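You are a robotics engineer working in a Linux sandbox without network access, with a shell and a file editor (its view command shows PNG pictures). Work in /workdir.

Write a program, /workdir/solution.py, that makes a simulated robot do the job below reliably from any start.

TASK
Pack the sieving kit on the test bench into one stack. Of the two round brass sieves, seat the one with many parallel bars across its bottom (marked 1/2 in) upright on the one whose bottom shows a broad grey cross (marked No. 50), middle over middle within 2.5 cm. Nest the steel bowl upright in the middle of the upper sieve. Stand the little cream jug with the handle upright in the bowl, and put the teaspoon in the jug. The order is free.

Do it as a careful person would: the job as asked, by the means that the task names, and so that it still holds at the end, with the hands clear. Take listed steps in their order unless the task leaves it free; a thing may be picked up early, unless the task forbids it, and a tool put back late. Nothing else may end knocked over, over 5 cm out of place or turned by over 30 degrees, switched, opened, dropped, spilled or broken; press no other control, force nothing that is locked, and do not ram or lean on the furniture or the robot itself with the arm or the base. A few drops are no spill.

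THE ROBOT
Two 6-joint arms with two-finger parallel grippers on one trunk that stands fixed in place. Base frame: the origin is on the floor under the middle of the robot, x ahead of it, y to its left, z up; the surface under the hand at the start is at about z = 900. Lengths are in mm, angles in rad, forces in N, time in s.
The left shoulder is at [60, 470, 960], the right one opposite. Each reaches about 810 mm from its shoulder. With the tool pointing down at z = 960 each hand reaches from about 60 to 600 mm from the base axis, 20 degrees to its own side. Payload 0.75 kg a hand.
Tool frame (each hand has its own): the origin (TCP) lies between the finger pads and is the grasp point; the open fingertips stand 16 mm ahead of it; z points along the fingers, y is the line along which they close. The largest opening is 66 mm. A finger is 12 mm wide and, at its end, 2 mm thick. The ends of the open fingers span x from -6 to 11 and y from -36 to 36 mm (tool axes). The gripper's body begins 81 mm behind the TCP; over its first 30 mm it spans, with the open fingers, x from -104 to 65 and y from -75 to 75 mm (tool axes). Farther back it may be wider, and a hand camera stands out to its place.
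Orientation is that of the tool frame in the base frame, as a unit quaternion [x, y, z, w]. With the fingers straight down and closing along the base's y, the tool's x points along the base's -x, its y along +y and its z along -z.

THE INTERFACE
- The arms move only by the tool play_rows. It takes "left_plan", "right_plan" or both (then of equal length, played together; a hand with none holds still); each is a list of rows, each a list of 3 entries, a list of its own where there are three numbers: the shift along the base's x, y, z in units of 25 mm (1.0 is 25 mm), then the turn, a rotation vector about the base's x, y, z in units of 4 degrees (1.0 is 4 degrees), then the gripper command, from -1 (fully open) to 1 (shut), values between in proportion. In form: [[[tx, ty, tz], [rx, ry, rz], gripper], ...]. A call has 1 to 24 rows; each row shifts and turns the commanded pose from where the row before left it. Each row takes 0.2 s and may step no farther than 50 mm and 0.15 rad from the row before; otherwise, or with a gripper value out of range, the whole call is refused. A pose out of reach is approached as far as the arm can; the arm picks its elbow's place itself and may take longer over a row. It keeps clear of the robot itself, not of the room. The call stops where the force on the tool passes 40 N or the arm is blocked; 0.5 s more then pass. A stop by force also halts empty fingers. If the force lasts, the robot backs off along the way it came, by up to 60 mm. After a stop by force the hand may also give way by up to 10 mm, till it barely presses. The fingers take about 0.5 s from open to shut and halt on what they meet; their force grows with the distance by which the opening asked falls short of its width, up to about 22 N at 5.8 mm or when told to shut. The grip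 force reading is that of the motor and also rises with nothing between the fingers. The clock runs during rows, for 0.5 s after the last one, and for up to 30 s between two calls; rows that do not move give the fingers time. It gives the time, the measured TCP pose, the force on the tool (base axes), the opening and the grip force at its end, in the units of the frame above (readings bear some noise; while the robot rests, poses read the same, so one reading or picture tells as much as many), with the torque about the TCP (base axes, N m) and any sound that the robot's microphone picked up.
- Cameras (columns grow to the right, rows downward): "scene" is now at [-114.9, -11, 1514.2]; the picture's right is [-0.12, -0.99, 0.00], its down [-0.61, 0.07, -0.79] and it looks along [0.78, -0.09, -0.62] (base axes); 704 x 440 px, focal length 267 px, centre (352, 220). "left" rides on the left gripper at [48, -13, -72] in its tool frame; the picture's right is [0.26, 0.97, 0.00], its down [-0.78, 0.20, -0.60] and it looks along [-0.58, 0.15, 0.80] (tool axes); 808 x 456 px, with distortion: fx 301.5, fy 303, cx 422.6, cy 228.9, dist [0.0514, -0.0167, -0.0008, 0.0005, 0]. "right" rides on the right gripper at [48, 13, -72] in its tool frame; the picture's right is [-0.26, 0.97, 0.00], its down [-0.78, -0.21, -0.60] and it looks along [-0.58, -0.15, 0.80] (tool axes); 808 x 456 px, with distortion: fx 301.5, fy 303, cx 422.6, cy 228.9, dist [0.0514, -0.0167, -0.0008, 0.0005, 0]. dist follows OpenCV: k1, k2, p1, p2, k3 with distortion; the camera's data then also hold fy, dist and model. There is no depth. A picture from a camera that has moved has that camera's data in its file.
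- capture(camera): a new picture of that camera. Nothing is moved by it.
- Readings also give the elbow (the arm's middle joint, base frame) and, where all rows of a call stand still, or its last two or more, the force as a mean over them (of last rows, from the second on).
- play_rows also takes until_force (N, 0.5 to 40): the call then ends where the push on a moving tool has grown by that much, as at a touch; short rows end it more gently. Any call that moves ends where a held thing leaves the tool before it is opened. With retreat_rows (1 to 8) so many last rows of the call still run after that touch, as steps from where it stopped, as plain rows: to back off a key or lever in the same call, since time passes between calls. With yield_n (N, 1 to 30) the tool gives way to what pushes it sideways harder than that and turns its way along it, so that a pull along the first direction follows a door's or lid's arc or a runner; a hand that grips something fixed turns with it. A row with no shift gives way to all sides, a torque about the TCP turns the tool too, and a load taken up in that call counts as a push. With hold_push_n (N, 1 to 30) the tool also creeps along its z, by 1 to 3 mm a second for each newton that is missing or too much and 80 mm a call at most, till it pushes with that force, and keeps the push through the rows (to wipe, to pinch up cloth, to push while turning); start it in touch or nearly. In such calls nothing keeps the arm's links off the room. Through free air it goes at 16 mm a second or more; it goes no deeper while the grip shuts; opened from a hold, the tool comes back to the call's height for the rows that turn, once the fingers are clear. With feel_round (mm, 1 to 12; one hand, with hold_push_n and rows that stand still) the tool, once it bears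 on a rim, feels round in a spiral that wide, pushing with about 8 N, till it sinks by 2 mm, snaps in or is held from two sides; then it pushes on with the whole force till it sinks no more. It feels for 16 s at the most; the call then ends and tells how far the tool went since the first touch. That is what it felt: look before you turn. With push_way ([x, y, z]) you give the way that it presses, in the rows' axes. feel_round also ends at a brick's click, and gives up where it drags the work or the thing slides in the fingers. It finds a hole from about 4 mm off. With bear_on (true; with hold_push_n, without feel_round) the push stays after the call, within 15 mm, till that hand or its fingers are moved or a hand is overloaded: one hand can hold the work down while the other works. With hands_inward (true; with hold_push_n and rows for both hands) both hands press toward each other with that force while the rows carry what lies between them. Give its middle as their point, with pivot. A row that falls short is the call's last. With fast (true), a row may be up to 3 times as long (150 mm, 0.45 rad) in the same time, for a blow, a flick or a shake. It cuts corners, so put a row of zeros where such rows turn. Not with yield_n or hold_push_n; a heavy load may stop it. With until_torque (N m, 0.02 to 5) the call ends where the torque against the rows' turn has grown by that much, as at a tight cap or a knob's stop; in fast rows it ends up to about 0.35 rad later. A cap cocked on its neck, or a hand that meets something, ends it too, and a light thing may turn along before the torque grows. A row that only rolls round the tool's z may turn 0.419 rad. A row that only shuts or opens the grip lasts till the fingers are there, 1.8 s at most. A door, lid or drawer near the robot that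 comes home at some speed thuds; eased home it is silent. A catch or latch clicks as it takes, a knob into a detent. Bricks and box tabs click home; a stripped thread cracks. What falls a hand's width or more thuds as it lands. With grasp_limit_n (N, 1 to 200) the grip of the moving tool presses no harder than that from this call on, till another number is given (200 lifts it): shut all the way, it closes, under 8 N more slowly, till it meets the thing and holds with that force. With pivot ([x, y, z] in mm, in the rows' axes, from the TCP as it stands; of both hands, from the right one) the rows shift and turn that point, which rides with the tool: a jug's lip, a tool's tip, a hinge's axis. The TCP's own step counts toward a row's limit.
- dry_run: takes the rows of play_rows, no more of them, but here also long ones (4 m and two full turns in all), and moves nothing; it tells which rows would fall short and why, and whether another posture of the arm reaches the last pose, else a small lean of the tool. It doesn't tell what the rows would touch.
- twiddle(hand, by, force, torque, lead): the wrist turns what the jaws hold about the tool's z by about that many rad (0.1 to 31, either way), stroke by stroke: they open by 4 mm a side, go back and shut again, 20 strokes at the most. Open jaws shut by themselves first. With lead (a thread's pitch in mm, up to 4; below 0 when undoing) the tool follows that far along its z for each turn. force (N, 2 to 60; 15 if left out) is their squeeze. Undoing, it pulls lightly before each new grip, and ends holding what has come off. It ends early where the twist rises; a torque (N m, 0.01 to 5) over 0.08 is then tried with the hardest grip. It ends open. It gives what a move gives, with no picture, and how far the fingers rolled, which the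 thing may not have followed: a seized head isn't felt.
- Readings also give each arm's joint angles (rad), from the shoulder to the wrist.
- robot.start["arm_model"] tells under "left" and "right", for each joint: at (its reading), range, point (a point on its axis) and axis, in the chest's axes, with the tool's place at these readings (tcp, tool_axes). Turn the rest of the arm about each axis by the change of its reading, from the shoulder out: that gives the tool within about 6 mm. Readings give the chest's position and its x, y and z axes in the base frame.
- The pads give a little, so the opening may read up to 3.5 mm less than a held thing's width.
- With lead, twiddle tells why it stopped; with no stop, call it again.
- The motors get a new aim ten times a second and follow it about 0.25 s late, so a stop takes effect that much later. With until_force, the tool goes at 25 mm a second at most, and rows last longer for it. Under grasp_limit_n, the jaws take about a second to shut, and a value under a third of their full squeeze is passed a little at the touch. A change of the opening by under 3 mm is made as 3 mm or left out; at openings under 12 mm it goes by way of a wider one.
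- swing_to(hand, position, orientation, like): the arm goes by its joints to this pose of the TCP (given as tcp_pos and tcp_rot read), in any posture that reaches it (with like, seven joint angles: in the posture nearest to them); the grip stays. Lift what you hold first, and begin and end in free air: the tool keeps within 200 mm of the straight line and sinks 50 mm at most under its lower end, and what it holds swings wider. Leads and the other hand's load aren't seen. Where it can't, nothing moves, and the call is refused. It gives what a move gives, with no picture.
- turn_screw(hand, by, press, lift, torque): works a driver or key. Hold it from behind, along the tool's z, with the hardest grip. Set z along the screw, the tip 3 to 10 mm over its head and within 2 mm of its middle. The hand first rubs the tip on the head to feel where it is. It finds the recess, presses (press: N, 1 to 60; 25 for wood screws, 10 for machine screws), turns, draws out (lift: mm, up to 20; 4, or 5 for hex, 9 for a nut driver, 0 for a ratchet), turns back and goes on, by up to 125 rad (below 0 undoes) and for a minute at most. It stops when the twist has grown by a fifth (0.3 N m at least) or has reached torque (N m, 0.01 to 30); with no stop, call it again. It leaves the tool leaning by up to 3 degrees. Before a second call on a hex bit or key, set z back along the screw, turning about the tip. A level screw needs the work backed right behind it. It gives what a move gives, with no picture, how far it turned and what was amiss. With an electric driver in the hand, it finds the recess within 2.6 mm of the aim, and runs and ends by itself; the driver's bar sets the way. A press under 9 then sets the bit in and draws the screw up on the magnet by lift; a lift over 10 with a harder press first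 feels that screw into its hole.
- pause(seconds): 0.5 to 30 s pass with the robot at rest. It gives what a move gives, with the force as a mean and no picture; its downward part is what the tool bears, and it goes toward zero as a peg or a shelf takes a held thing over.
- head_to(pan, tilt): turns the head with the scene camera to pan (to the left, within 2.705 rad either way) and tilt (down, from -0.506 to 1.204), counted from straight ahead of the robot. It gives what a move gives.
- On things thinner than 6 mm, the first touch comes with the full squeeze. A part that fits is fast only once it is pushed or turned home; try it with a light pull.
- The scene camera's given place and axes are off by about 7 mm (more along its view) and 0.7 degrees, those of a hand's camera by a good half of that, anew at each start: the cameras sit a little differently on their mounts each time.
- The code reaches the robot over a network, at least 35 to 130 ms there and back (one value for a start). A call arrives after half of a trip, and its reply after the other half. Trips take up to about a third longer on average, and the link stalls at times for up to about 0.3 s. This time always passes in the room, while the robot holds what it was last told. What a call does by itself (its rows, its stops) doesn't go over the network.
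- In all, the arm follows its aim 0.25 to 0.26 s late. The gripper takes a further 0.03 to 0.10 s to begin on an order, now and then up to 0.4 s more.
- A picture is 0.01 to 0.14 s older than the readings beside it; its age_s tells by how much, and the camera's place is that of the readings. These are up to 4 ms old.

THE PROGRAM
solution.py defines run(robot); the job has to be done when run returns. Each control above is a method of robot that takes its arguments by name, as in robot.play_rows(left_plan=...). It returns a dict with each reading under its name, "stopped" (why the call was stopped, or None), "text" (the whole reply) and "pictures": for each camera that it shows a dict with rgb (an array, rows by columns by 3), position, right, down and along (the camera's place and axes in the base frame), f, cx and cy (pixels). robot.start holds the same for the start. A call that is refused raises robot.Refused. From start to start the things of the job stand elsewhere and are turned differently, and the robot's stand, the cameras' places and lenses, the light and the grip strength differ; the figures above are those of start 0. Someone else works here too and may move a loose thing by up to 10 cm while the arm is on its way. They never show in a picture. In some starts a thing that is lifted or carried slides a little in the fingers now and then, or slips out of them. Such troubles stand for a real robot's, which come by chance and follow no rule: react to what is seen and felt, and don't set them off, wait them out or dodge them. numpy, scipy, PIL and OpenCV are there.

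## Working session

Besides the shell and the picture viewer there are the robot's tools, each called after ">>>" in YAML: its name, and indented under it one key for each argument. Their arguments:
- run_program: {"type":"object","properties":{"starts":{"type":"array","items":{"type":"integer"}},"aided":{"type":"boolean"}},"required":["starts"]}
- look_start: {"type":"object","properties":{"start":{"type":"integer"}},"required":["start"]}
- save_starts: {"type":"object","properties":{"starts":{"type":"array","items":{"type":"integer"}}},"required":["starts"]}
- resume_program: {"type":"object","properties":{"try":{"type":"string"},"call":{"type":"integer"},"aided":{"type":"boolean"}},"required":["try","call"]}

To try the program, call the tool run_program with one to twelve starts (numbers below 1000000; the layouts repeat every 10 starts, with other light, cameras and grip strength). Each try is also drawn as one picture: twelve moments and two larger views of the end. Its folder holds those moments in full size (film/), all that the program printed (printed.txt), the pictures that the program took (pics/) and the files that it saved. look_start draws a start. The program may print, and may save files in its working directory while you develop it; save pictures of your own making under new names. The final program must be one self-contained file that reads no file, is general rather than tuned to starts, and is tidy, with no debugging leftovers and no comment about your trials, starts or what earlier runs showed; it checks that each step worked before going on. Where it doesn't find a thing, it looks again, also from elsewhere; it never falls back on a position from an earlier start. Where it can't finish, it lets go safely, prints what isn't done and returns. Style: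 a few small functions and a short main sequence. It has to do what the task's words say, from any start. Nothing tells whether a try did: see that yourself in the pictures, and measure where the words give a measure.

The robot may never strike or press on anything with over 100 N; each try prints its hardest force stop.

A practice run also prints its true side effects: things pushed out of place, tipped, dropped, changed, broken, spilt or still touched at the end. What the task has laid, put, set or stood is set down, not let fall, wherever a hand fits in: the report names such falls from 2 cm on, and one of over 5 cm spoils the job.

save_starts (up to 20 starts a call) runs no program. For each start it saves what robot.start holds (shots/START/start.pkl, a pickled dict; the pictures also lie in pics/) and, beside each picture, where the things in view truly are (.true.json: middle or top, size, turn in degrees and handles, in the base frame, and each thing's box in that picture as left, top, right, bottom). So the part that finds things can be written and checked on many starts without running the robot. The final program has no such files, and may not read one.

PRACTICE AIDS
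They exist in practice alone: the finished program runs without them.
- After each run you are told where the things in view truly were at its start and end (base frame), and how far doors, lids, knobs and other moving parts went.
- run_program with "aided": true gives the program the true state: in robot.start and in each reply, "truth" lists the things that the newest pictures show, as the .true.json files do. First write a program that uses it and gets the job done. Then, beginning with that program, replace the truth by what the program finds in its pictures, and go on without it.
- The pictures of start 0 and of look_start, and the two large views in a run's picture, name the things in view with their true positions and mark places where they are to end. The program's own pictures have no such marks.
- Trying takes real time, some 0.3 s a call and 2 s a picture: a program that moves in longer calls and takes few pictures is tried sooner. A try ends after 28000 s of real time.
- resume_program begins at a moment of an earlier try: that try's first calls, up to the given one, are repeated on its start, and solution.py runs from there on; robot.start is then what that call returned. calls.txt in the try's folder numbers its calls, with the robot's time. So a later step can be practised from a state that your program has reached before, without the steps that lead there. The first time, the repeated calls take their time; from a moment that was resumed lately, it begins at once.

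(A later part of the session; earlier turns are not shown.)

```bash
cd /workdir; ls; ls dev | head -80; wc -l dev/sol.py; cat solution.py; sed -n 1,400p dev/sol.py
```

```text
dev
pics
runs
shots
solution.py
start0
__pycache__
cam.py
cases.pkl
cases.py
crop.py
digest.py
dv.py
efit.py
fing.py
mock.py
mont.py
mot.py
refit.py
regress.py
seg.sh
sol.py
sol_v1.py
sol_v2.py
sol_v3.py
sol_v4.py
spy.py
t1.py
t10.py
t11.py
t12.py
t13.py
t14.py
t15.py
t16.py
t17.py
t18.py
t19.py
t2.py
t20.py
t21.py
t22.py
t23.py
t3.py
t4.py
t5.py
t6.py
t7.py
t8.py
t9.py
tap.py
vis.py
wrap.py
xlib.py
774 dev/sol.py
import sys; sys.path.insert(0,'/workdir/dev')
import spy
def run(robot): spy.run(robot)
"""Packs the sieving kit into one stack: spoon in jug, sieve on sieve, bowl in sieve, jug in bowl.

Each round begins with a look over the bench and does the first step that is still open.
Things are found by matching their outlines to the edges in a picture: roughly with the head's camera, then
closely with the camera of the hand that takes them. The head and the free hand watch each setting down.
A pose is a thing's foot (x, y, z), its lean (about x, about y) and its heading, in mm and rad.
"""
import itertools
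from collections import namedtuple
from contextlib import suppress

import cv2
import numpy as np
from scipy.spatial.transform import Rotation as Rot

BENCH = 900.0
UP = np.array([0.0, 0.0, 1.0])
DOWN = Rot.from_quat([0, 1, 0, 0])
REACH = 570.0  # comfortable distance from shoulder to wrist
WRIST = 200.0  # from wrist to TCP
RNG = np.random.default_rng(0)


class Setback(Exception):
    """A step did not work and has to begin again with a new look."""


# Geometry

def heading(angle):
    return np.stack([np.cos(angle), np.sin(angle), 0 * angle], -1)


def bearing(vector):
    return np.arctan2(vector[1], vector[0])


def wrapped(angle):
    return (angle + np.pi) % (2 * np.pi) - np.pi


def apart(a, b):
    return np.linalg.norm(a[..., :2] - b[..., :2], axis=-1)


def upright(foot, way=0.0):
    return np.r_[foot[:3], 0, 0, way]


def raised(poses, height):
    return poses + upright(height * UP)


def leaning(poses):
    return Rot.from_rotvec(poses[..., 3:] * [1, 1, 0])


def attitude(poses):
    return leaning(poses) * Rot.from_rotvec(poses[..., 5:] * UP)


def posed(foot, turn):
    way = 2 * np.arctan2(*turn.as_quat()[2:])
    return np.r_[foot, (turn * Rot.from_rotvec(-way * UP)).as_rotvec()[:2], wrapped(way)]


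def placed(points, poses):
    return points @ attitude(poses).as_matrix().transpose(0, 2, 1) + poses[:, None, :3]


def tool(yaw, tilt=0.0, lean=0.0):
    """Fingers down, closing across yaw, tilted forward along yaw and leant to its left."""
    return Rot.from_euler('ZXY', [yaw, lean, -tilt]) * DOWN


def grid(pose, across, rises=(0,), leans=(0,), ways=(0,)):
    return pose + np.stack(np.meshgrid(across, across, rises, leans, leans, ways), -1).reshape(-1, 6)


# Pictures and outlines

def sample(image, pixels):
    flat = pixels.astype(np.float32).reshape(len(pixels), -1, 2)
    parts = [cv2.remap(image, flat[k:k + 30000], None, cv2.INTER_LINEAR) for k in range(0, len(flat), 30000)]
    return np.concatenate(parts).reshape(pixels.shape[:-1] + image.shape[2:])


def camera(picture):
    axes = np.array([picture['right'], picture['down'], picture['along']], float).T
    return np.array(picture['position'], float), axes


class View:
    """A picture with its camera, and the direction of its edges from coarse to fine."""

    def __init__(self, picture, eye, axes, blurs, hidden=()):
        self.rgb, self.eye, self.axes, self.blurs, self.hidden = picture['rgb'], eye, axes, blurs, hidden
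        self.focal = np.array([picture['f'], picture.get('fy', picture['f'])])
        self.centre = np.array([picture['cx'], picture['cy']])
        self.bend = picture.get('dist', (0, 0))[:2]
        self.tone = cv2.GaussianBlur(np.sqrt(self.rgb.astype(np.float32) / 255), (0, 0), 0.7)
        self.trace(self.tone)

    def trace(self, image):
        gx, gy = cv2.Sobel(image, -1, 1, 0) / 8, cv2.Sobel(image, -1, 0, 1) / 8
        field = np.dstack([(gx * gx - gy * gy).sum(2), (2 * gx * gy).sum(2)])
        field /= (gx * gx + gy * gy).sum(2, keepdims=True) + 0.02 ** 2
        for points in self.hidden:
            cv2.fillConvexPoly(field, cv2.convexHull(self.pixels(points).astype(np.int32)), (0, 0))
        coarse, medium, fine, stripes = (cv2.GaussianBlur(field, (0, 0), blur) for blur in self.blurs)
        self.edges = [coarse - stripes, medium - stripes, fine]

    def pixels(self, points):
        local = (points - self.eye) @ self.axes
        flat = local[..., :2] / np.maximum(local[..., 2:], 1)
        r2 = np.minimum((flat * flat).sum(-1, keepdims=True), 3)
        return flat * (1 + self.bend[0] * r2 + self.bend[1] * r2 * r2) * self.focal + self.centre

    def along(self, lines, level):
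        """For each piece of the lines, how clearly an edge runs along it (-1 to 1)."""
        uv = self.pixels(lines)
        du, dv = np.moveaxis(np.diff(uv, axis=-2), -1, 0)
        edge = sample(self.edges[level], (uv[..., 1:, :] + uv[..., :-1, :]) / 2)
        return (edge[..., 0] * (dv * dv - du * du) - edge[..., 1] * 2 * du * dv) / (du * du + dv * dv + 1e-6)


def head_view(robot):
    picture = robot.capture(camera='scene')['pictures']['scene']
    return View(picture, *camera(picture), (2, 1.2, 0.7, 8))


class Vessel:
    """A round thing, given by its radius over its height; its outline is the rim, two flanks and the foot.

    Flanks and foot count by the given weight, and more where they are seen from the side.
    The level is the foot's height in the finished stack.
    """
    swivel = 0

    def __init__(self, name, profile, flanks, level, wall=0):
        z, r = np.array(profile, float).T
        self.name, self.flanks, self.level, self.wall = name, flanks, level, wall
        self.height, self.rim, self.radius = z[-1], r[-1], r.max()
        self.z = np.linspace(0, self.height, 11)
        self.r = np.interp(self.z, z, r)
        self.slope = np.gradient(self.r, self.z)

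    def match(self, view, poses, level):
        turn = leaning(poses).as_matrix()
        eye = np.einsum('nji,nj->ni', turn, view.eye - poses[:, :3])
        near, distance = np.arctan2(eye[:, 1:2], eye[:, :1]), np.hypot(eye[:, :1], eye[:, 1:2])
        graze = (self.r + self.slope * (eye[:, 2:] - self.z)) / distance
        half = np.arccos(np.clip(graze, -1, 1))
        sides = self.flanks + np.maximum(2.4 - 6 * np.abs(eye[:, 2:] - self.height) / distance, 0)
        flank = (np.abs(graze[:, 1:]) < 1) * sides * self.height / self.rim
        curves = [(near + np.linspace(-np.pi, np.pi, 49), self.rim - self.wall, self.height, np.ones((1, 48))),
                  (near + half, self.r, self.z, flank), (near - half, self.r, self.z, flank),
                  (near + half[:, :1] * np.linspace(-1, 1, 17), self.r[0], 0, half[:, :1] * sides * np.ones(16))]
        if self.wall:
            curves.append((near + np.pi * np.linspace(0.5, 1.5, 25), self.rim, self.height, np.ones((1, 24))))
        total = weight = 0
        for angle, r, z, share in curves:
            points = heading(angle) * np.reshape(r, (-1, 1)) + UP * np.reshape(z, (-1, 1))
            total = total + (view.along(points @ turn.transpose(0, 2, 1) + poses[:, None, :3], level) * share).sum(1)
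            weight = weight + share.sum(1)
        return total / weight


def stroke(start, end, side, count):
    return np.c_[np.linspace(start, end, count), np.full(count, side), np.full(count, 7)]


def oval(length, width, angles):
    return np.c_[46 + length * np.cos(angles), width * np.sin(angles), np.full(len(angles), 9)]


class Spoon:
    """The teaspoon, or the part of it behind a given point. Lying flat, its foot is under its middle."""
    name, swivel = 'teaspoon', 0.04
    edge = np.array([(19, 2.1, 13), (10, 1.8, 12), (2, 1.8, 10), (-6, 2, 9), (-14, 2.3, 8), (-22, 2.7, 7), (-30, 3.1, 6),
                     (-38, 3.5, 6), (-46, 3.8, 5), (-55, 4.2, 5), (-63, 4.2, 4), (-68, 3.1, 3), (-70, 0, 3)])
    middle, size = np.array([46, 0, 5.5]), np.array([24, 14.5, 5.5])  # of the scoop

    def __init__(self, behind):
        edge = self.edge[self.edge[:, 0] < behind]
        self.handle, self.whole = np.r_[edge, edge[-2::-1] * [1, -1, 1]], behind > self.middle[0]

    def scoop(self, eye):
        ray = (eye - self.middle) / self.size
        across = np.cross(ray, [1, 0, 0])
        axes = [axis / np.linalg.norm(axis) for axis in (np.cross(across, ray), across, ray)]
        return self.middle + self.size * (heading(np.linspace(-2.9, 2.9, 25)) @ axes)

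    def match(self, view, poses, level):
        parts = [self.handle, self.scoop(attitude(poses[0]).inv().apply(view.eye - poses[0, :3]))][:1 + self.whole]
        scores = [view.along(placed(part, poses), level).mean(1) for part in parts]
        return (np.mean(scores, 0) + np.min(scores, 0)) / 2


CROSS = Vessel('No. 50 sieve', [(0, 100), (52, 100)], flanks=1.5, level=0)
BARS = Vessel('1/2 in sieve', [(0, 100), (52, 100)], flanks=0.7, level=52)
BOWL = Vessel('bowl', [(0, 50), (6, 58), (61, 77.5)], flanks=0.2, level=56)
JUG = Vessel('jug', [(0, 26), (4, 28.5), (30, 31.7), (43, 31.5), (75, 27)], flanks=1, level=58, wall=2.5)
SPOON, HANDLE = Spoon(behind=70), Spoon(behind=-10)
STACK = [(BARS, CROSS), (BOWL, BARS), (JUG, BOWL)]


# Finding things

def climb(score, start, spread, count=250, rounds=15):
    """Cross-entropy search for the best score(trials, level), from coarse edges to fine ones."""
    best = mean = start
    cov = np.diag(np.square(spread))
    for k in range(rounds):
        trials = RNG.multivariate_normal(mean, cov, count)
        trials[0] = best
        scores = score(trials, 3 * k // rounds)
        elite = trials[np.argsort(-scores)[:count // 10]]
        best, mean, cov = elite[0], elite.mean(0), 0.3 * cov + 0.7 * np.cov(elite.T)
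    return best, scores.max()


def peaks(poses, scores, count, distance):
    found = []
    while len(found) < count and len(poses):
        found.append(poses[scores.argmax()])
        keep = np.linalg.norm(poses[:, :3] - found[-1][:3], axis=1) > distance
        poses, scores = poses[keep], scores[keep]
    return found


def promising(score, poses, level):
    scores = np.concatenate([score(poses[k:k + 5000], level) for k in range(0, len(poses), 5000)])
    return peaks(poses, scores, 8, 10)


def best_fit(score, poses, spread):
    """Tries all the poses, refines the most promising ones and gives the best with its score."""
    return max((climb(score, start, spread) for start in promising(score, poses, 0)), key=lambda fit: fit[1])


def accepted(shape, pose, quality, least=0.2):
    if quality < least:
        raise Setback(f'the {shape.name} is not to be seen')
    return pose


def find(views, shape, guess, reach, stray=15, rise=8, lean=0.05, ways=(0,), least=0.2):
    """The pose within reach of the guess that fits the views best; stray, rise and lean are the guess's doubt."""
    def score(poses, level):
        doubt = np.square((poses - guess)[:, :5] / [stray, stray, rise, lean, lean])
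        penalty = 0.1 * np.tanh(doubt[:, :2].sum(1) / 20) + 0.005 * doubt[:, 2:].sum(1)
        return np.mean([shape.match(view, poses, level) for view in views], 0) - penalty

    rises, leans = ([-1.5 * doubt, 0, 1.5 * doubt] if doubt > small else [0] for doubt, small in ((rise, 5), (lean, 0.05)))
    poses = grid(guess, np.arange(-reach, reach + 1, 4 if len(leans) == 1 else 6), rises, leans, ways)
    return accepted(shape, *best_fit(score, poses, [5, 5, rise, lean, lean, shape.swivel]), least)


def bench_places(step, where, margin):
    poses = grid(upright(BENCH * UP), np.arange(-515, 610, step))
    poses = poses[(poses[:, 0] > 300) & (poses[:, 1] < 390)]
    for shape, pose in where.items():
        poses = poses[apart(poses, pose) > shape.radius + margin]
    return poses


def stack_places(middle, level):
    poses = grid(upright(np.r_[middle[:2], BENCH + level]), np.arange(-30, 31, 5))
    return poses[apart(poses, middle) < 31]


def scan(view, shape, places):
    """The best of these places for the shape, with its score; those toward the bench's crowded back count less."""
    starts = promising(lambda poses, level: shape.match(view, poses, level), places, 1)
    poses = np.concatenate([grid(start, np.arange(-4, 5)) for start in starts])
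    rays = poses - upright(view.eye)  # it may look a little nearer or farther than it is
    scores = np.max([shape.match(view, poses + share * rays, 2) for share in (-0.03, -0.015, 0, 0.015)], 0)
    best = np.argmax(scores - poses[:, 0] / 2000)
    return poses[best], scores[best]


def floor_contrast(view, sieve):
    """How much the sieve's bottom varies in broad patches: much for the cross or the bowl, little for bare bars."""
    floor = grid(upright(4 * UP), np.arange(-96, 97, 2))[:, :3].reshape(97, 97, 3)
    ray = view.eye - sieve[:3] - floor
    seen = (apart(floor, UP) < 88) & (apart(floor + ray * 48 / ray[..., 2:], UP) < 90)
    grey = np.log(sample(view.rgb, view.pixels(floor + sieve[:3])).mean(-1) + 5.0)
    broad = cv2.GaussianBlur(grey * seen, (0, 0), 3.5) / (cv2.GaussianBlur(1.0 * seen, (0, 0), 3.5) + 1e-6)
    return broad[seen].std()


def handle_way(view, jug):
    """The direction in which a loop of the jug's own colour stands out from it."""
    body = np.median(sample(view.rgb, view.pixels(jug[:3] + 45 * UP + 10 * heading(np.arange(7.0)))), 0)
    change = np.log((view.rgb + 8.0) / (body + 8))
    cream = np.exp(-(np.minimum(change.mean(2), 0) / 0.45) ** 2 - ((change[..., 0] - change[..., 2]) / 0.15) ** 2)
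    loop = np.array([(38, 0, 60), (45, 0, 60), (51, 0, 55), (54, 0, 46), (54, 0, 36), (53, 0, 26), (46, 0, 20)])
    poses = grid(upright(jug), [0], ways=np.radians(np.arange(0, 360, 5)))
    seen = sample(cream, view.pixels(placed(loop, poses)))
    stands_out = (seen - np.maximum(np.roll(seen, 4, 0), np.roll(seen, -4, 0))).clip(0).mean(1)
    return poses[stands_out.argmax(), 5]


def scan_sieves(view):
    """Both sieves with their scores, be they side by side or one on the other."""
    bench = bench_places(5, {}, 0)
    first, upper = scan(view, BARS, bench), scan(view, BARS, raised(bench, BARS.level))
    second = scan(view, CROSS, bench_places(5, {BARS: first[0]}, 85))
    lower = scan(view, CROSS, stack_places(upper[0], 0))
    if upper[1] + lower[1] > first[1] + second[1]:
        return lower, upper
    return sorted([first, second], key=lambda fit: -floor_contrast(view, fit[0]))


def scan_vessels(view):
    """Where the four vessels stand, on the bench or on the stack."""
    where = {shape: accepted(shape, *fit) for shape, fit in zip((CROSS, BARS), scan_sieves(view))}
    filled = where[BARS][2] > BENCH + 1 and floor_contrast(view, where[BARS]) > 0.2
    for shape in (JUG, BOWL):
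        loose = scan(view, shape, bench_places(5, where, shape.radius - 25))
        nested = scan(view, shape, stack_places(where[BARS], shape.level))
        where[shape] = accepted(shape, *(nested if filled and nested[1] > loose[1] - 0.15 else loose))
    where[JUG][5] = handle_way(view, where[JUG])
    return where


def scan_spoon(view, where):
    """Likely places of the spoon: a line and an oval that are lighter or warmer than the plain bench round them."""
    ground = np.log(cv2.medianBlur(view.rgb, 21) + np.float32(8))
    change = np.log(cv2.GaussianBlur(view.rgb.astype(np.float32), (0, 0), 0.5) + 8) - ground
    warmth = cv2.GaussianBlur(change[..., 0] - change[..., 2], (0, 0), 0.7)
    shine = np.clip(np.maximum(change.mean(2) / 0.25, warmth / 0.15), 0, 1)
    marks = np.maximum(shine, np.clip(-change.mean(2) / 0.4, 0, 1))
    scoop = np.r_[oval(17, 10, np.linspace(0, 5.65, 10)), stroke(36, 56, 0, 3)]
    around = np.r_[stroke(-66, 10, 13, 8), stroke(-66, 10, -13, 8), stroke(-100, -82, 0, 3),
                   oval(35, 24, np.linspace(-2.2, 2.2, 11))]
    places, found = bench_places(3.5, where, 8), []
    places = places[places[:, 0] > min(pose[0] - shape.radius for shape, pose in where.items()) - 15]
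    for way in np.radians(np.arange(0, 360, 5)):
        def seen(image, points, poses):
            return sample(image, view.pixels(placed(points, upright(0 * UP, way)[None]) + poses[:, None, :3]))

        line = seen(shine, stroke(-66, 18, 0, 12), places).mean(1)
        best = np.argsort(-line)[:1500]
        poses = places[best] + upright(0 * UP, way)
        shade = seen(ground, around, poses)
        uneven = np.abs(shade - np.median(shade, 1, keepdims=True)).mean((1, 2))
        scores = line[best] + seen(shine, scoop, poses).mean(1) - 2 * seen(marks, around, poses).mean(1) - 2 * uneven
        found.append(np.c_[poses, scores][np.argsort(-scores)[:100]])
    found = np.concatenate(found)
    return peaks(found[:, :6], found[:, 6], 3, 60)


def seated(pose, base):
    return pose[2] > base[2] + 1 and apart(pose, base) < 20


def spoon_stands(changes, jug):
    """Whether a handle that leans out over the jug's rim has come into the picture."""
    poses = []
    for way, slope, roll in itertools.product(np.arange(0, 6.2, 0.15), (1.1, 1.2, 1.3), np.arange(0, 6.2, 0.785)):
        turn = Rot.from_euler('ZYX', [way, slope, roll])
        poses.append(posed(jug[:3] + JUG.height * UP - 21 * heading(way) - turn.apply([-10, 0, 8]), turn))
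    spread = [3, 3, 1, 0.04, 0.04, 0.04]
    return best_fit(lambda trials, level: HANDLE.match(changes, trials, level), np.array(poses), spread)[1] > 0.33


# The arms

class Arm:
    """One arm with its hand camera. Its pictures correct the camera's seat and the tool's read pose (shift, skew)."""
    finger = np.array([(16.1, 42.9, -12.5), (9.8, 33, 14.8), (0, 33, 14.8), (-13.9, 37, -22.5)])
    finger_bulk = np.array([(12, -1, 17), (-2, -1, 17), (20, 12, -12), (26, 60, -45), (-24, 2, -45), (-24, 60, -45)])

    def __init__(self, robot, name, readings):
        self.robot, self.name, self.readings = robot, name, readings
        self.shoulder = np.array([60, 470 if name == 'left' else -470, 960.0])
        self.opening, self.load, self.shift, self.skew = 66, None, np.zeros(3), Rot.identity()
        self.seat, self.finger_edges = np.zeros(3), []
        self.calibrate(robot.start['pictures'][name])

    @property
    def at(self):
        return self.shift + self.readings[self.name + '_tcp_pos']

    @property
    def turn(self):
        return self.skew * Rot.from_quat(self.readings[self.name + '_tcp_rot'])

    @property
    def gap(self):
        return self.readings[self.name + '_finger_gap']

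    @property
    def held(self):
        """The pose of the thing in the fingers."""
        return posed(self.at + self.turn.apply(self.load[0]), self.turn * self.load[1])

    @held.setter
```

```bash
cd /workdir; sed -n 400,800p dev/sol.py; cat dev/spy.py
```

```text
    @held.setter
    def held(self, pose):
        self.load = self.turn.inv().apply(pose[:3] - self.at), self.turn.inv() * attitude(pose)

    def yaw(self, at, turn):
        """The tool's yaw, counted so that the wrist never rolls through its end stop."""
        out = bearing(at - self.shoulder)
        return out + wrapped(bearing(turn.apply([0, 1, 0])) - np.pi / 2 - out)

    def path(self, to, turn, step):
        swing = (self.yaw(to, turn) - self.yaw(self.at, self.turn)) * UP
        slant = (Rot.from_rotvec(-swing) * turn * self.turn.inv()).as_rotvec()
        count = 1 + int(max(np.linalg.norm(to - self.at) / step, (abs(swing[2]) + np.linalg.norm(slant)) / 0.14))
        shares = np.linspace(0, 1, count + 1)[:, None]
        turns = Rot.from_rotvec(shares * swing) * Rot.from_rotvec(shares * slant)
        spins = self.skew.inv().apply((turns[1:] * turns[:-1].inv()).as_rotvec(degrees=True))
        return [[list((to - self.at) / count / 25), list(spin / 4), 1 - self.opening / 33] for spin in spins]

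    def play(self, rows, **options):
        for k in range(0, len(rows), 24):
            self.readings.update(self.robot.play_rows(**{self.name + '_plan': rows[k:k + 24]}, **options))
            if self.readings['stopped']:
                raise Setback(self.readings['stopped'])

    def go(self, to, turn=None, within=np.inf, step=35, opening=None):
        """Moves straight, and makes up for what the soft joints leave undone till it is within so many mm."""
        turn = self.turn if turn is None else turn
        self.opening = self.opening if opening is None else opening
        for _ in range(4):
            self.play(self.path(to, turn, step))
            if np.linalg.norm(to - self.at) < within and (turn * self.turn.inv()).magnitude() < within / 100:
                return

    def bring(self, pose, **options):
        """Moves the held thing to this pose."""
        turn = attitude(pose) * self.load[1].inv()
        self.go(pose[:3] - turn.apply(self.load[0]), turn, **options)
        if self.gap < 1:
            raise Setback('the fingers are empty')

    def rest(self, rows, opening=None, **options):
        self.opening = self.opening if opening is None else opening
        self.play([[[0, 0, 0], [0, 0, 0], 1 - self.opening / 33]] * rows, **options)

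    def touch_down(self):
        """Sinks until the tool, or what it holds, bears on something."""
        self.rest(14, hold_push_n=5, push_way=[0, 0, -1])

    def park(self):
        home, self.shift = self.shoulder + [190, 0, 200], np.zeros(3)
        if self.at[2] < 1070:
            self.go(np.r_[self.at[:2], 1090])
        if apart(self.at, home) > 30:
            self.go(home, DOWN, step=45, opening=66)

    def view(self, picture, seat, hidden=()):
        eye, axes = camera(picture)
        eye = self.at + self.skew.apply(eye + self.shift - self.at) + self.turn.apply(seat)
        return View(picture, eye, self.skew.as_matrix() @ axes, (6, 3, 1.2, 18), hidden)

    def calibrate(self, picture):
        """Finds the camera's seat from the open fingers' outline, which stays put from picture to picture."""
        view = self.view(picture, np.zeros(3))
        self.finger_edges.append(view.edges)
        view.edges = np.mean(self.finger_edges, 0)
        steps = np.r_[np.linspace(0, 1, 13, False), np.linspace(1, 2, 6, False), np.linspace(2, 3, 14)]
        edge = np.stack([np.interp(steps, range(4), axis) for axis in self.finger.T], -1)
        outline, axes = np.stack([edge, edge * [1, -1, 1]]), self.turn.as_matrix().T

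        def score(seats, level):
            return view.along((outline - seats[:, None, None]) @ axes + self.at, level).mean((1, 2))

        self.seat = max((climb(score, start, [5, 5, 5]) for start in (self.seat, 0 * UP)), key=lambda fit: fit[1])[0]

    def look(self):
        picture = self.robot.capture(camera=self.name)['pictures'][self.name]
        if self.gap > 64 and len(self.finger_edges) < 4:
            self.calibrate(picture)
        bulk = self.finger_bulk + [0, self.gap / 2, 0]
        return self.view(picture, self.seat, [self.at + self.turn.apply(bulk * [1, side, 1]) for side in (1, -1)])

    def sight(self, shape, pose, reach, **doubt):
        """Finds a standing vessel, and corrects the readings so that they have it upright at this pose."""
        seen = find([self.look()], shape, upright(pose), reach, **doubt)
        level = leaning(seen).inv()
        if (level * self.skew).magnitude() > 0.25:
            raise Setback(f'the {shape.name} does not stand upright')
        self.skew = level * self.skew
        self.shift = self.shift + pose[:3] - self.at - level.apply(seen[:3] - self.at)


def follow(views, shape, pose):
    """Where a standing vessel is now, should someone have moved it."""
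    return find(views, shape, pose, 108, stray=3, rise=0.1, lean=0.001)


def unmoved(views, shape, pose):
    now = follow(views, shape, pose)
    if apart(now, pose) > 15:
        raise Setback(f'the {shape.name} has been moved')
    return now


class Watch:
    """The head's camera and the free hand's camera, brought into agreement on the vessel that takes a thing."""

    def __init__(self, arm, shape, pose):
        self.arm, self.shape, self.pose = arm, shape, pose
        self.empty = self.aim()

    def aim(self):
        way = bearing(self.pose[:3] - self.arm.shoulder)
        squint = np.copysign(0.17, self.arm.shoulder[1])
        self.arm.go(np.r_[self.pose[:2], BENCH + 230] - 280 * heading(way), tool(way - squint, 0.4), within=20)
        view = head_view(self.arm.robot)
        self.pose = follow([view], self.shape, self.pose)
        rise, lean = (3, 0.005) if self.shape is JUG else (10, 0.06)
        self.arm.sight(self.shape, self.pose, 60, stray=25, rise=rise, lean=lean, least=0.35)
        return view

    def look(self, changes_only=False):
        """Both views, once it is sure that the vessel still stands where it stood."""
        views = [head_view(self.arm.robot), self.arm.look()]
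        self.pose = unmoved(views, self.shape, self.pose)
        if changes_only:
            views[0].trace(views[0].tone - self.empty.tone)
        return views

    def place(self, fit, height=0):
        """The pose that fit stands for, which is counted from the vessel's foot."""
        return raised(upright(self.pose) + fit, height)


# Choosing a grip

class Grip(namedtuple('Grip', 'offset tilt lean opening')):
    """How a hand holds a thing: the TCP's offset from its foot (forward, left, up) and the tool's slant."""

    def pose(self, foot, yaw):
        return foot[:3] + Rot.from_rotvec(yaw * UP).apply(self.offset), tool(yaw, self.tilt, self.lean)


def rim_grips(radius, height, lean, opening):
    return [Grip((0, side * radius, height), tilt, -side * lean, opening)
            for side, tilt in itertools.product((1, -1), np.radians([0, 15, 30, 42]))]


GRIPS = {BARS: rim_grips(99, 30, 0.17, 40), BOWL: rim_grips(74, 53, 0.31, 36),
         JUG: [Grip((2, 0, 60), tilt, 0, 66) for tilt in np.radians([35, 40, 45, 50])]}


def obstacles(where, but):
    """The other things as upright cylinders: the middle of each top, and its radius."""
    tops = {shape: [(pose[:3] + shape.height * UP, shape.radius)] for shape, pose in where.items() if shape is not but}
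    return sum(tops.values(), [(where[JUG][:3] + 46 * heading(where[JUG][5]) + 62 * UP, 10)])


def awkwardness(arm, grip, foot, yaw, rise, near):
    """A cost for stretching, twisting, coming from the bench's crowded back, or nearing the obstacles."""
    at, turn = grip.pose(foot, yaw)
    half = grip.opening / 2
    hull = np.array([(5, half + 3, 15), (12, half + 10, -5), (-8, half + 10, -5), (18, half + 18, -25),
                     (-15, half + 18, -25), (27, half + 27, -55), (-27, half + 27, -55), (28, 77, -81), (-28, 77, -81),
                     (28, 40, -81), (-28, 40, -81), (28, 0, -81), (-28, 0, -81), (62, 20, -72), (-115, 30, -100)])
    points = at + turn.apply(np.r_[hull, hull * [1, -1, 1]])
    depth = max([0] + [np.minimum(radius - apart(points, top), top[2] - points[:, 2]).max() + 8 for top, radius in near])
    stretch = np.linalg.norm(at + rise * UP - turn.apply(WRIST * UP) - arm.shoulder) - REACH
    twist = wrapped(yaw - bearing(at - arm.shoulder))
    behind = (at[0] - foot[0] + apart(at, foot)) / 30
    return depth / 2 + max(stretch, 0) / 4 + twist ** 2 / 2 + twist ** 6 / 50 + behind + 3 * abs(grip.tilt)


def plan(arm, shape, where, goal, carry):
    """The best grip, with the yaws for taking the vessel and for setting it down; no finger may meet the jug's handle."""
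    def best_yaw(grip, foot, near=(), handle=0):
        return min((awkwardness(arm, grip, foot, yaw, carry - foot[2], near) + handle * np.sin(yaw - foot[5]) ** 4, yaw)
                   for yaw in np.radians(np.arange(-180, 180, 10)))

    near, handle = obstacles(where, but=shape), 8 if shape is JUG else 0
    options = [(best_yaw(grip, where[shape], near, handle), best_yaw(grip, goal), grip) for grip in GRIPS[shape]]
    take, put, grip = min(options, key=lambda option: option[0][0] + option[1][0])
    return grip, take[1], put[1]


# The steps

def come_down(arm, at, turn):
    arm.go(at + 50 * UP, turn)
    arm.go(at, turn, within=12)


def approach(arm, shape, pose, yaw, tilt):
    """Looks at a vessel from nearby, and brings the arm into agreement with the head's camera on it."""
    back, height = (75, 105) if shape is JUG else (85 + 100 * tilt, 170)
    come_down(arm, pose[:3] - back * heading(yaw) + height * UP, tool(yaw, tilt))
    unmoved([head_view(arm.robot)], shape, pose)
    arm.sight(shape, pose, 60, stray=25, rise=10, lean=0.06, least=0.35)


def close_on(arm, shape, pose, narrowest, widest):
    arm.rest(4, opening=0)
    if not narrowest < arm.gap < widest:
        raise Setback(f'the fingers missed the {shape.name}')
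    arm.held = pose


def take_vessel(arm, shape, pose, grip, yaw):
    approach(arm, shape, pose, yaw, grip.tilt)
    at, turn = grip.pose(pose, yaw)
    arm.go(at - turn.apply((55 if shape is JUG else 100) * UP), turn, within=10)
    arm.sight(shape, pose, 28, stray=10, rise=4, lean=0.015)
    for distance, within in ((45, 3 if shape is JUG else 6), (22, np.inf), (0, 6)):
        arm.go(at - turn.apply(distance * UP), turn, within, step=12, opening=grip.opening)
    close_on(arm, shape, pose, *((52, 65) if shape is JUG else (1, 10)))


def spoon_grip(arm, spoon):
    """The TCP, yaw and tilt for a pinch on the broad part of the handle, with the scoop behind the fingers."""
    at = np.r_[spoon[:2], BENCH + 17] - 40 * heading(spoon[5])
    out = bearing(at - arm.shoulder)
    twist = np.clip(wrapped(spoon[5] + np.pi - out), -2.8, 2.8)
    return at, out + twist, np.interp(apart(at, arm.shoulder), (560, 630), (0.25, 0.55)) * np.cos(twist)


def take_spoon(arm, pose):
    at, yaw, tilt = spoon_grip(arm, pose)
    turn = tool(yaw, 1.7 * tilt)
    come_down(arm, pose[:3] - turn.apply([-48, 0, 143]), turn)
    pose = find([arm.look()], SPOON, pose, 108, rise=4, lean=0.01, ways=np.radians(np.arange(-16, 17, 4)))
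    at, yaw, tilt = spoon_grip(arm, pose)
    arm.go(at + 85 * UP, tool(yaw, tilt), opening=28)
    arm.go(at + 35 * UP, tool(yaw, tilt), within=6, step=15)
    across = heading(pose[5] + np.pi / 2)
    flat = upright(np.r_[pose[:2], BENCH], pose[5])
    seen = find([arm.look()], HANDLE, flat, 12, stray=6, rise=0.5, lean=0.001, least=0.45)
    at, yaw, tilt = spoon_grip(arm, upright(pose[:3] + across * ((seen - pose)[:3] @ across), seen[5]))
    arm.go(at + 22 * UP, tool(yaw, tilt), within=4, opening=24)
    arm.go(at + 12 * UP, tool(yaw, tilt))
    arm.touch_down()
    arm.go(np.r_[at[:2], arm.at[2]], tool(yaw, tilt))
    arm.touch_down()
    close_on(arm, SPOON, upright(arm.at - 40 * heading(yaw) - 16 * UP, yaw + np.pi), 4, 11)


def lift(arm, height):
    arm.bring(np.r_[arm.held[:2], height, arm.held[3:]], within=15, step=15)


def let_go(arm, way=UP):
    arm.rest(3, opening=min(arm.gap + 22, 66))
    arm.load, start, turn = None, arm.at, arm.turn
    for distance in (30, 75):
        arm.go(start + distance * way, turn, step=15)


def deliver(arm, watch, carry, lower):
    """Lifts the held thing and lowers it into place, anew after a setback; failing that, puts it back."""
    origin = arm.held
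    for attempt in range(4):
        try:
            lift(arm, carry)
            if attempt:
                watch.aim()
            return lower()
        except Setback as setback:
            if arm.gap < 1:
                raise
            print(f'Lifting again: {setback}')
    lift(arm, carry)
    for height in (carry - origin[2], 40, 15):
        arm.bring(raised(origin, height), step=20)
    raise Setback(f'the {watch.shape.name} would not take the thing')


def lower_spoon(arm, watch, fit):
    for height in (115, 92):
        arm.bring(watch.place(fit, height), within=8, step=20)
        arm.held = find(watch.look(changes_only=True), SPOON, arm.held, 28, stray=8)
    arm.bring(watch.place(fit, 85), within=4)
    for height in (60, 30, 0):
        arm.bring(watch.place(fit, height), step=12)
    if np.linalg.norm((find(watch.look(changes_only=True), HANDLE, arm.held, 16, stray=5) - watch.place(fit))[:3]) > 25:
        raise Setback('the teaspoon has not gone into the jug')


def lower_vessel(arm, watch, shape, fit):
    near = dict(reach=32, stray=5 if shape is JUG else 10)
    wide = near if shape is JUG else dict(reach=42, stray=15, rise=10, lean=0.1)
    top = arm.held[2] - watch.place(fit)[2]
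    for heights, doubt in (((top,), wide), ((top / 2 + 15, 30), near)):
        for height in heights:
            arm.bring(watch.place(fit, height), step=15)
        arm.held = find(watch.look(), shape, arm.held, **doubt)
    arm.bring(watch.place(fit, 15), step=12)
    arm.touch_down()
    arm.held = find(watch.look(), shape, arm.held, **near)
    if np.linalg.norm((arm.held - watch.place(fit))[:3]) > 10:
        raise Setback(f'the {shape.name} does not sit in the middle')


def put_spoon(arm, watcher, where, spoon):
    sieve = BARS if where[BARS][2] > BENCH + 1 else CROSS
    Watch(watcher, sieve, where[sieve])  # levels the watcher, for which the jug is too small
    watch = Watch(watcher, JUG, where[JUG])
    yaw = bearing(watch.pose[:3] - arm.shoulder) + 0.4
    approach(arm, JUG, watch.pose, yaw, 0.6)
    take_spoon(arm, spoon)
    fit = np.r_[15 * heading(yaw) + 78 * UP, 1.36 * heading(yaw - np.pi / 2)[:2], yaw + np.pi]
    deliver(arm, watch, watch.pose[2] + 130, lambda: lower_spoon(arm, watch, fit))
    let_go(arm, -arm.turn.apply(UP))
    arm.park()
    return spoon_stands(watch.look(changes_only=True)[0], watch.pose)


def stack(arm, watcher, where, shape, base):
    watch = Watch(watcher, base, where[base])
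    carry = BENCH + {BARS: 90, BOWL: 160, JUG: 150}[shape]
    seat = upright((shape.level - base.level) * UP)
    grip, take, put = plan(arm, shape, where, watch.place(seat), carry)
    take_vessel(arm, shape, where[shape], grip, take)
    way = arm.held[5] + put - take
    fit = seat + upright((-6 if shape is JUG else 0) * heading(way), way)
    deliver(arm, watch, carry, lambda: lower_vessel(arm, watch, shape, fit))
    let_go(arm)


def withdraw(arm):
    """Sets down whatever the hand holds, lets go and parks."""
    height = np.inf
    while arm.load and arm.gap > 1 and arm.at[2] < height - 5:
        height = arm.at[2]
        arm.touch_down()
    if arm.opening == 0:
        let_go(arm)
    arm.park()


def survey(robot, arms, misses):
    """A view of the whole bench with the hands clear; after each miss it is taken from elsewhere."""
    for arm in arms:
        withdraw(arm)
    robot.head_to(pan=[-0.1, -0.3, 0.1][misses % 3], tilt=0.8)
    return head_view(robot)


def nearest_first(arms, pose):
    return sorted(arms, key=lambda arm: apart(arm.shoulder, pose))


def run(robot):
    readings = dict(robot.start)
    arms = [Arm(robot, name, readings) for name in ('left', 'right')]
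    steps, spoon_in, spoon_tries, misses = STACK, False, 0, 0
    for _ in range(20):
        try:
            view = survey(robot, arms, misses)
            where = scan_vessels(view)
            steps = [(shape, base) for shape, base in STACK if not seated(where[shape], where[base])]
            if not spoon_in and spoon_tries < (4 if steps else 10):
                spoon_tries += 1
                spoon = scan_spoon(view, where)[misses // 4 % 3]
                spoon_in = put_spoon(*nearest_first(arms, spoon), where, spoon)
            elif steps:
                stack(*nearest_first(arms, where[steps[0][0]]), where, *steps[0])
            else:
                break
            misses = 0
        except (Setback, robot.Refused) as setback:
            print(f'Looking again: {setback}')
            misses += 1
    for arm in arms:
        with suppress(Setback, robot.Refused):
            withdraw(arm)
    for shape, base in steps + [(SPOON, JUG)] * (not spoon_in):
        print(f'Not done: the {shape.name} has not been seen in the {base.name}')
"""dev only: runs sol.run with logging patched in"""
import sys, traceback, pickle, numpy as np, cv2, sol, dv
from tap import Tap
R=None; VIEWS=[]; FINDS=[]; LAST={}
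def truth(shape,near):
    key={'No':'sieve','1/':'sieve','bo':'weighing bowl','ju':'jug','te':'teaspoon'}[shape.name[:2]]
    T=[t for t in (R.truth or []) if key in t['name']]
    if not T: return None
    def foot(t):
        c=np.array(t['centre'],float)
        if key=='teaspoon': return c
        c[2]-=t['size'][2]/2
        if key=='jug': c-=13.5*sol.heading(np.radians(t['yaw']))
        return c
    t=min(T,key=lambda t:np.linalg.norm(foot(t)-near[:3])); return foot(t),t
def patch():
    vi=sol.View.__init__
    def init(s,picture,eye,axes,blurs,hidden=()):
        vi(s,picture,eye,axes,blurs,hidden); s.n=R.n; s.fits=[]; s.blurs=blurs; s.hidden=hidden; s.cam=R.cam; s.truth=R.truth
    sol.View.__init__=init
    bf=sol.best_fit
    def best_fit(*a,**k):
        r=bf(*a,**k); LAST['r']=r; return r
    sol.best_fit=best_fit
    def report(kind,views,shape,guess,k):
        pose,q=LAST['r']; t=truth(shape,pose)
        p=pose[:3]+(sol.attitude(pose).apply([0,0,7]) if isinstance(shape,sol.Spoon) else 0)
        print('   ',kind,[v.cam[0]+str(v.n) for v in views],shape.name,'q%.2f'%q,pose[:3].round().astype(int),'' if guess is None else 'd%s'%(pose[:3]-guess[:3]).round().astype(int),'lean',np.degrees(pose[3:]).round().astype(int),
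              '' if t is None else 'ERR %s true %s tilt %s yaw %s'%((p-t[0]).round().astype(int),t[0].round().astype(int),t[1]['tilt'],t[1]['yaw']))
        for v in views:
            v.fits.append((shape,pose))
            cv2.imwrite('v%03d%s.jpg'%(v.n,v.cam[0]),dv.overlay(v,v.fits,2 if v.cam=='scene' else 1,(170,120,540,330) if v.cam=='scene' else None,str(v.n)))
        FINDS.append(dict(kind=kind,views=[dict(n=v.n,cam=v.cam,eye=v.eye.copy(),axes=v.axes,blurs=v.blurs,hidden=v.hidden) for v in views],shape=shape.name,guess=guess,k=k,pose=pose,q=q,truth=t))
    fd=sol.find
    def find(views,shape,guess,reach,**k):
        try: return fd(views,shape,guess,reach,**k)
        finally: report('find',views,shape,guess,dict(k,reach=reach))
    sol.find=find
    sc=sol.scan; Q={}
    def scan(view,shape,*a):
        r=sc(view,shape,*a); Q[tuple(r[0][:3])]=r[1]; print('    .scan',shape.name[:4],r[0][:3].round(),'q%.2f'%r[1]); return r
    sol.scan=scan
    sv=sol.scan_vessels
    def scan_vessels(view):
        w=sv(view)
        for shape,pose in w.items(): LAST['r']=(pose,Q[tuple(pose[:3])]); report('scan',[view],shape,None,{})
        return w
    sol.scan_vessels=scan_vessels
    sg=sol.Arm.sight
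    def sight(s,*a,**k):
        sg(s,*a,**k); print('      shift',s.shift.round(),'skew',s.skew.as_rotvec(degrees=True).round(1))
    sol.Arm.sight=sight
    def loud(name,fmt=None):
        f=getattr(sol,name,None)
        if f is None: return
        def g(*a,**k):
            if fmt is None: print('==',name,[x.name for x in a if isinstance(x,(sol.Arm,sol.Vessel))])
            r=f(*a,**k)
            if fmt: print('   ',name,fmt(r))
            return r
        setattr(sol,name,g)
    loud('plan',lambda r:(r[0].offset,np.degrees([r[0].tilt,r[1],r[2]]).round()))
    loud('scan_spoon',lambda r:[(int(p[0]),int(p[1]),int(np.degrees(p[5]))) for p in r])
    ss=sol.spoon_stands
    def stands(views,jug,*a,**k):
        r=ss(views,jug,*a,**k); report('stands',[views],sol.HANDLE,None,dict(jug=jug)); return r
    sol.spoon_stands=stands
    for n in('put_spoon','stack','let_go','survey'): loud(n)
    si=sol.Setback.__init__
    def setback(s,*a): si(s,*a); print('!! SETBACK',a); LAST.setdefault('setbacks',[]).append('#%d %s'%(R.n,str(a[0])[-60:]))
    sol.Setback.__init__=setback
def run(robot):
    global R
    R=Tap(robot)
    if len(R.start.get('pictures',{}))<3: R.start=dict(R.start,pictures={c:robot.capture(camera=c)['pictures'][c] for c in('left','right')})
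    out=open('notes.txt','w',buffering=1); so=sys.stdout; sys.stdout=out; patch()
    if any('spoon' in t['name'] and t['centre'][2]>950 for t in R.truth or []): sol.put_spoon=lambda *a: True
    try: sol.run(R)
    except Exception: print('\n'.join(l for l in traceback.format_exc().split('\n') if 'File' in l or not l.startswith(' '))[-700:]); print(traceback.format_exc().split('\n')[-2][:150],file=so)
    sys.stdout=so
    if LAST.get('setbacks'): print(LAST['setbacks'])
    R.save(); pickle.dump(FINDS,open('finds.pkl','wb'))
```

```bash
cd /workdir; cp dev/sol.py dev/sol_v5.py; cp dev/sol.py solution.py; awk 'length>120{print FILENAME": "FNR": "length}' solution.py; cat dev/tap.py; cat dev/digest.py
```

```text
solution.py: 180: 121
solution.py: 255: 123
solution.py: 565: 121
solution.py: 573: 122
import numpy as np
import pickle as _pickle
class Tap:
    def __init__(s,robot,verbose=True):
        s._r=robot; s.start=robot.start; s.Refused=robot.Refused; s.log=[('start',{},{k:v for k,v in robot.start.items() if k!='pictures'})]; s.verbose=verbose; s.truth=robot.start.get('truth'); s.n=0; s.cam='start'; s.t=0
    def __getattr__(s,k):
        def call(**kw):
            r=getattr(s._r,k)(**kw); s.n+=1
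            s.log.append((k,kw,{a:b for a,b in r.items() if a!='pictures'}))
            if k=='capture':
                s.cam=kw['camera']
                if r.get('truth'): s.truth=r['truth']
            if k=='play_rows' and s.verbose:
                for h in('left','right'):
                    if h+'_plan' in kw:
                        P=kw[h+'_plan']; d=np.sum([p[0] for p in P],0)*25
                        extra=[l for l in r['text'].split('\n') if not any(l.startswith(q) for q in('time','left','right','chest','head','stop'))]
                        print(' #%d'%s.n,h[0],'PUSH %.1fs'%(r['time']-s.t) if 'hold_push_n' in kw else 'd',np.round(d).astype(int),'at',np.round(r[h+'_tcp_pos']).astype(int),'F',np.round(r[h+'_contact_force']).astype(int),'gap',r[h+'_finger_gap'],(r['stopped'] or '').split('): ')[-1][:60],extra or '')
            s.t=r.get('time',s.t)
            return r
        return call
    def save(s): _pickle.dump(s.log,open('log.pkl','wb'))
"""short digest of runs: final geometry from the last truth + worst things"""
import sys,pickle,numpy as np
for d in sys.argv[1:]:
    L=pickle.load(open(d+'/log.pkl','rb')); T=[c[2]['truth'] for c in L if c[2].get('truth') and c[0]=='capture' and c[1]['camera']=='scene']
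    if not T: print(d,'no truth'); continue
    T=T[-1]; g=lambda k:[t for t in T if k in t['name']]
    sv=sorted(g('sieve'),key=lambda t:t['centre'][2]); c=lambda t:np.array(t['centre'],float)
    try:
        b,j,s=g('weighing bowl')[0],g('jug')[0],g('teaspoon')[0]; ja=c(j)[:2]-13.5*np.array([np.cos(np.radians(j['yaw'])),np.sin(np.radians(j['yaw']))])
        print(d[5:],'calls',len(L),'sieve',(c(sv[1])-c(sv[0])).round(),'bowl',(c(b)-c(sv[1])).round(),'jug',(ja-c(b)[:2]).round(),round(c(j)[2]),'spoon',(c(s)-np.r_[ja,c(j)[2]]).round(),'tilts',[t['tilt'] for t in(sv[1],b,j,s)])
    except IndexError: print(d,'missing')
```

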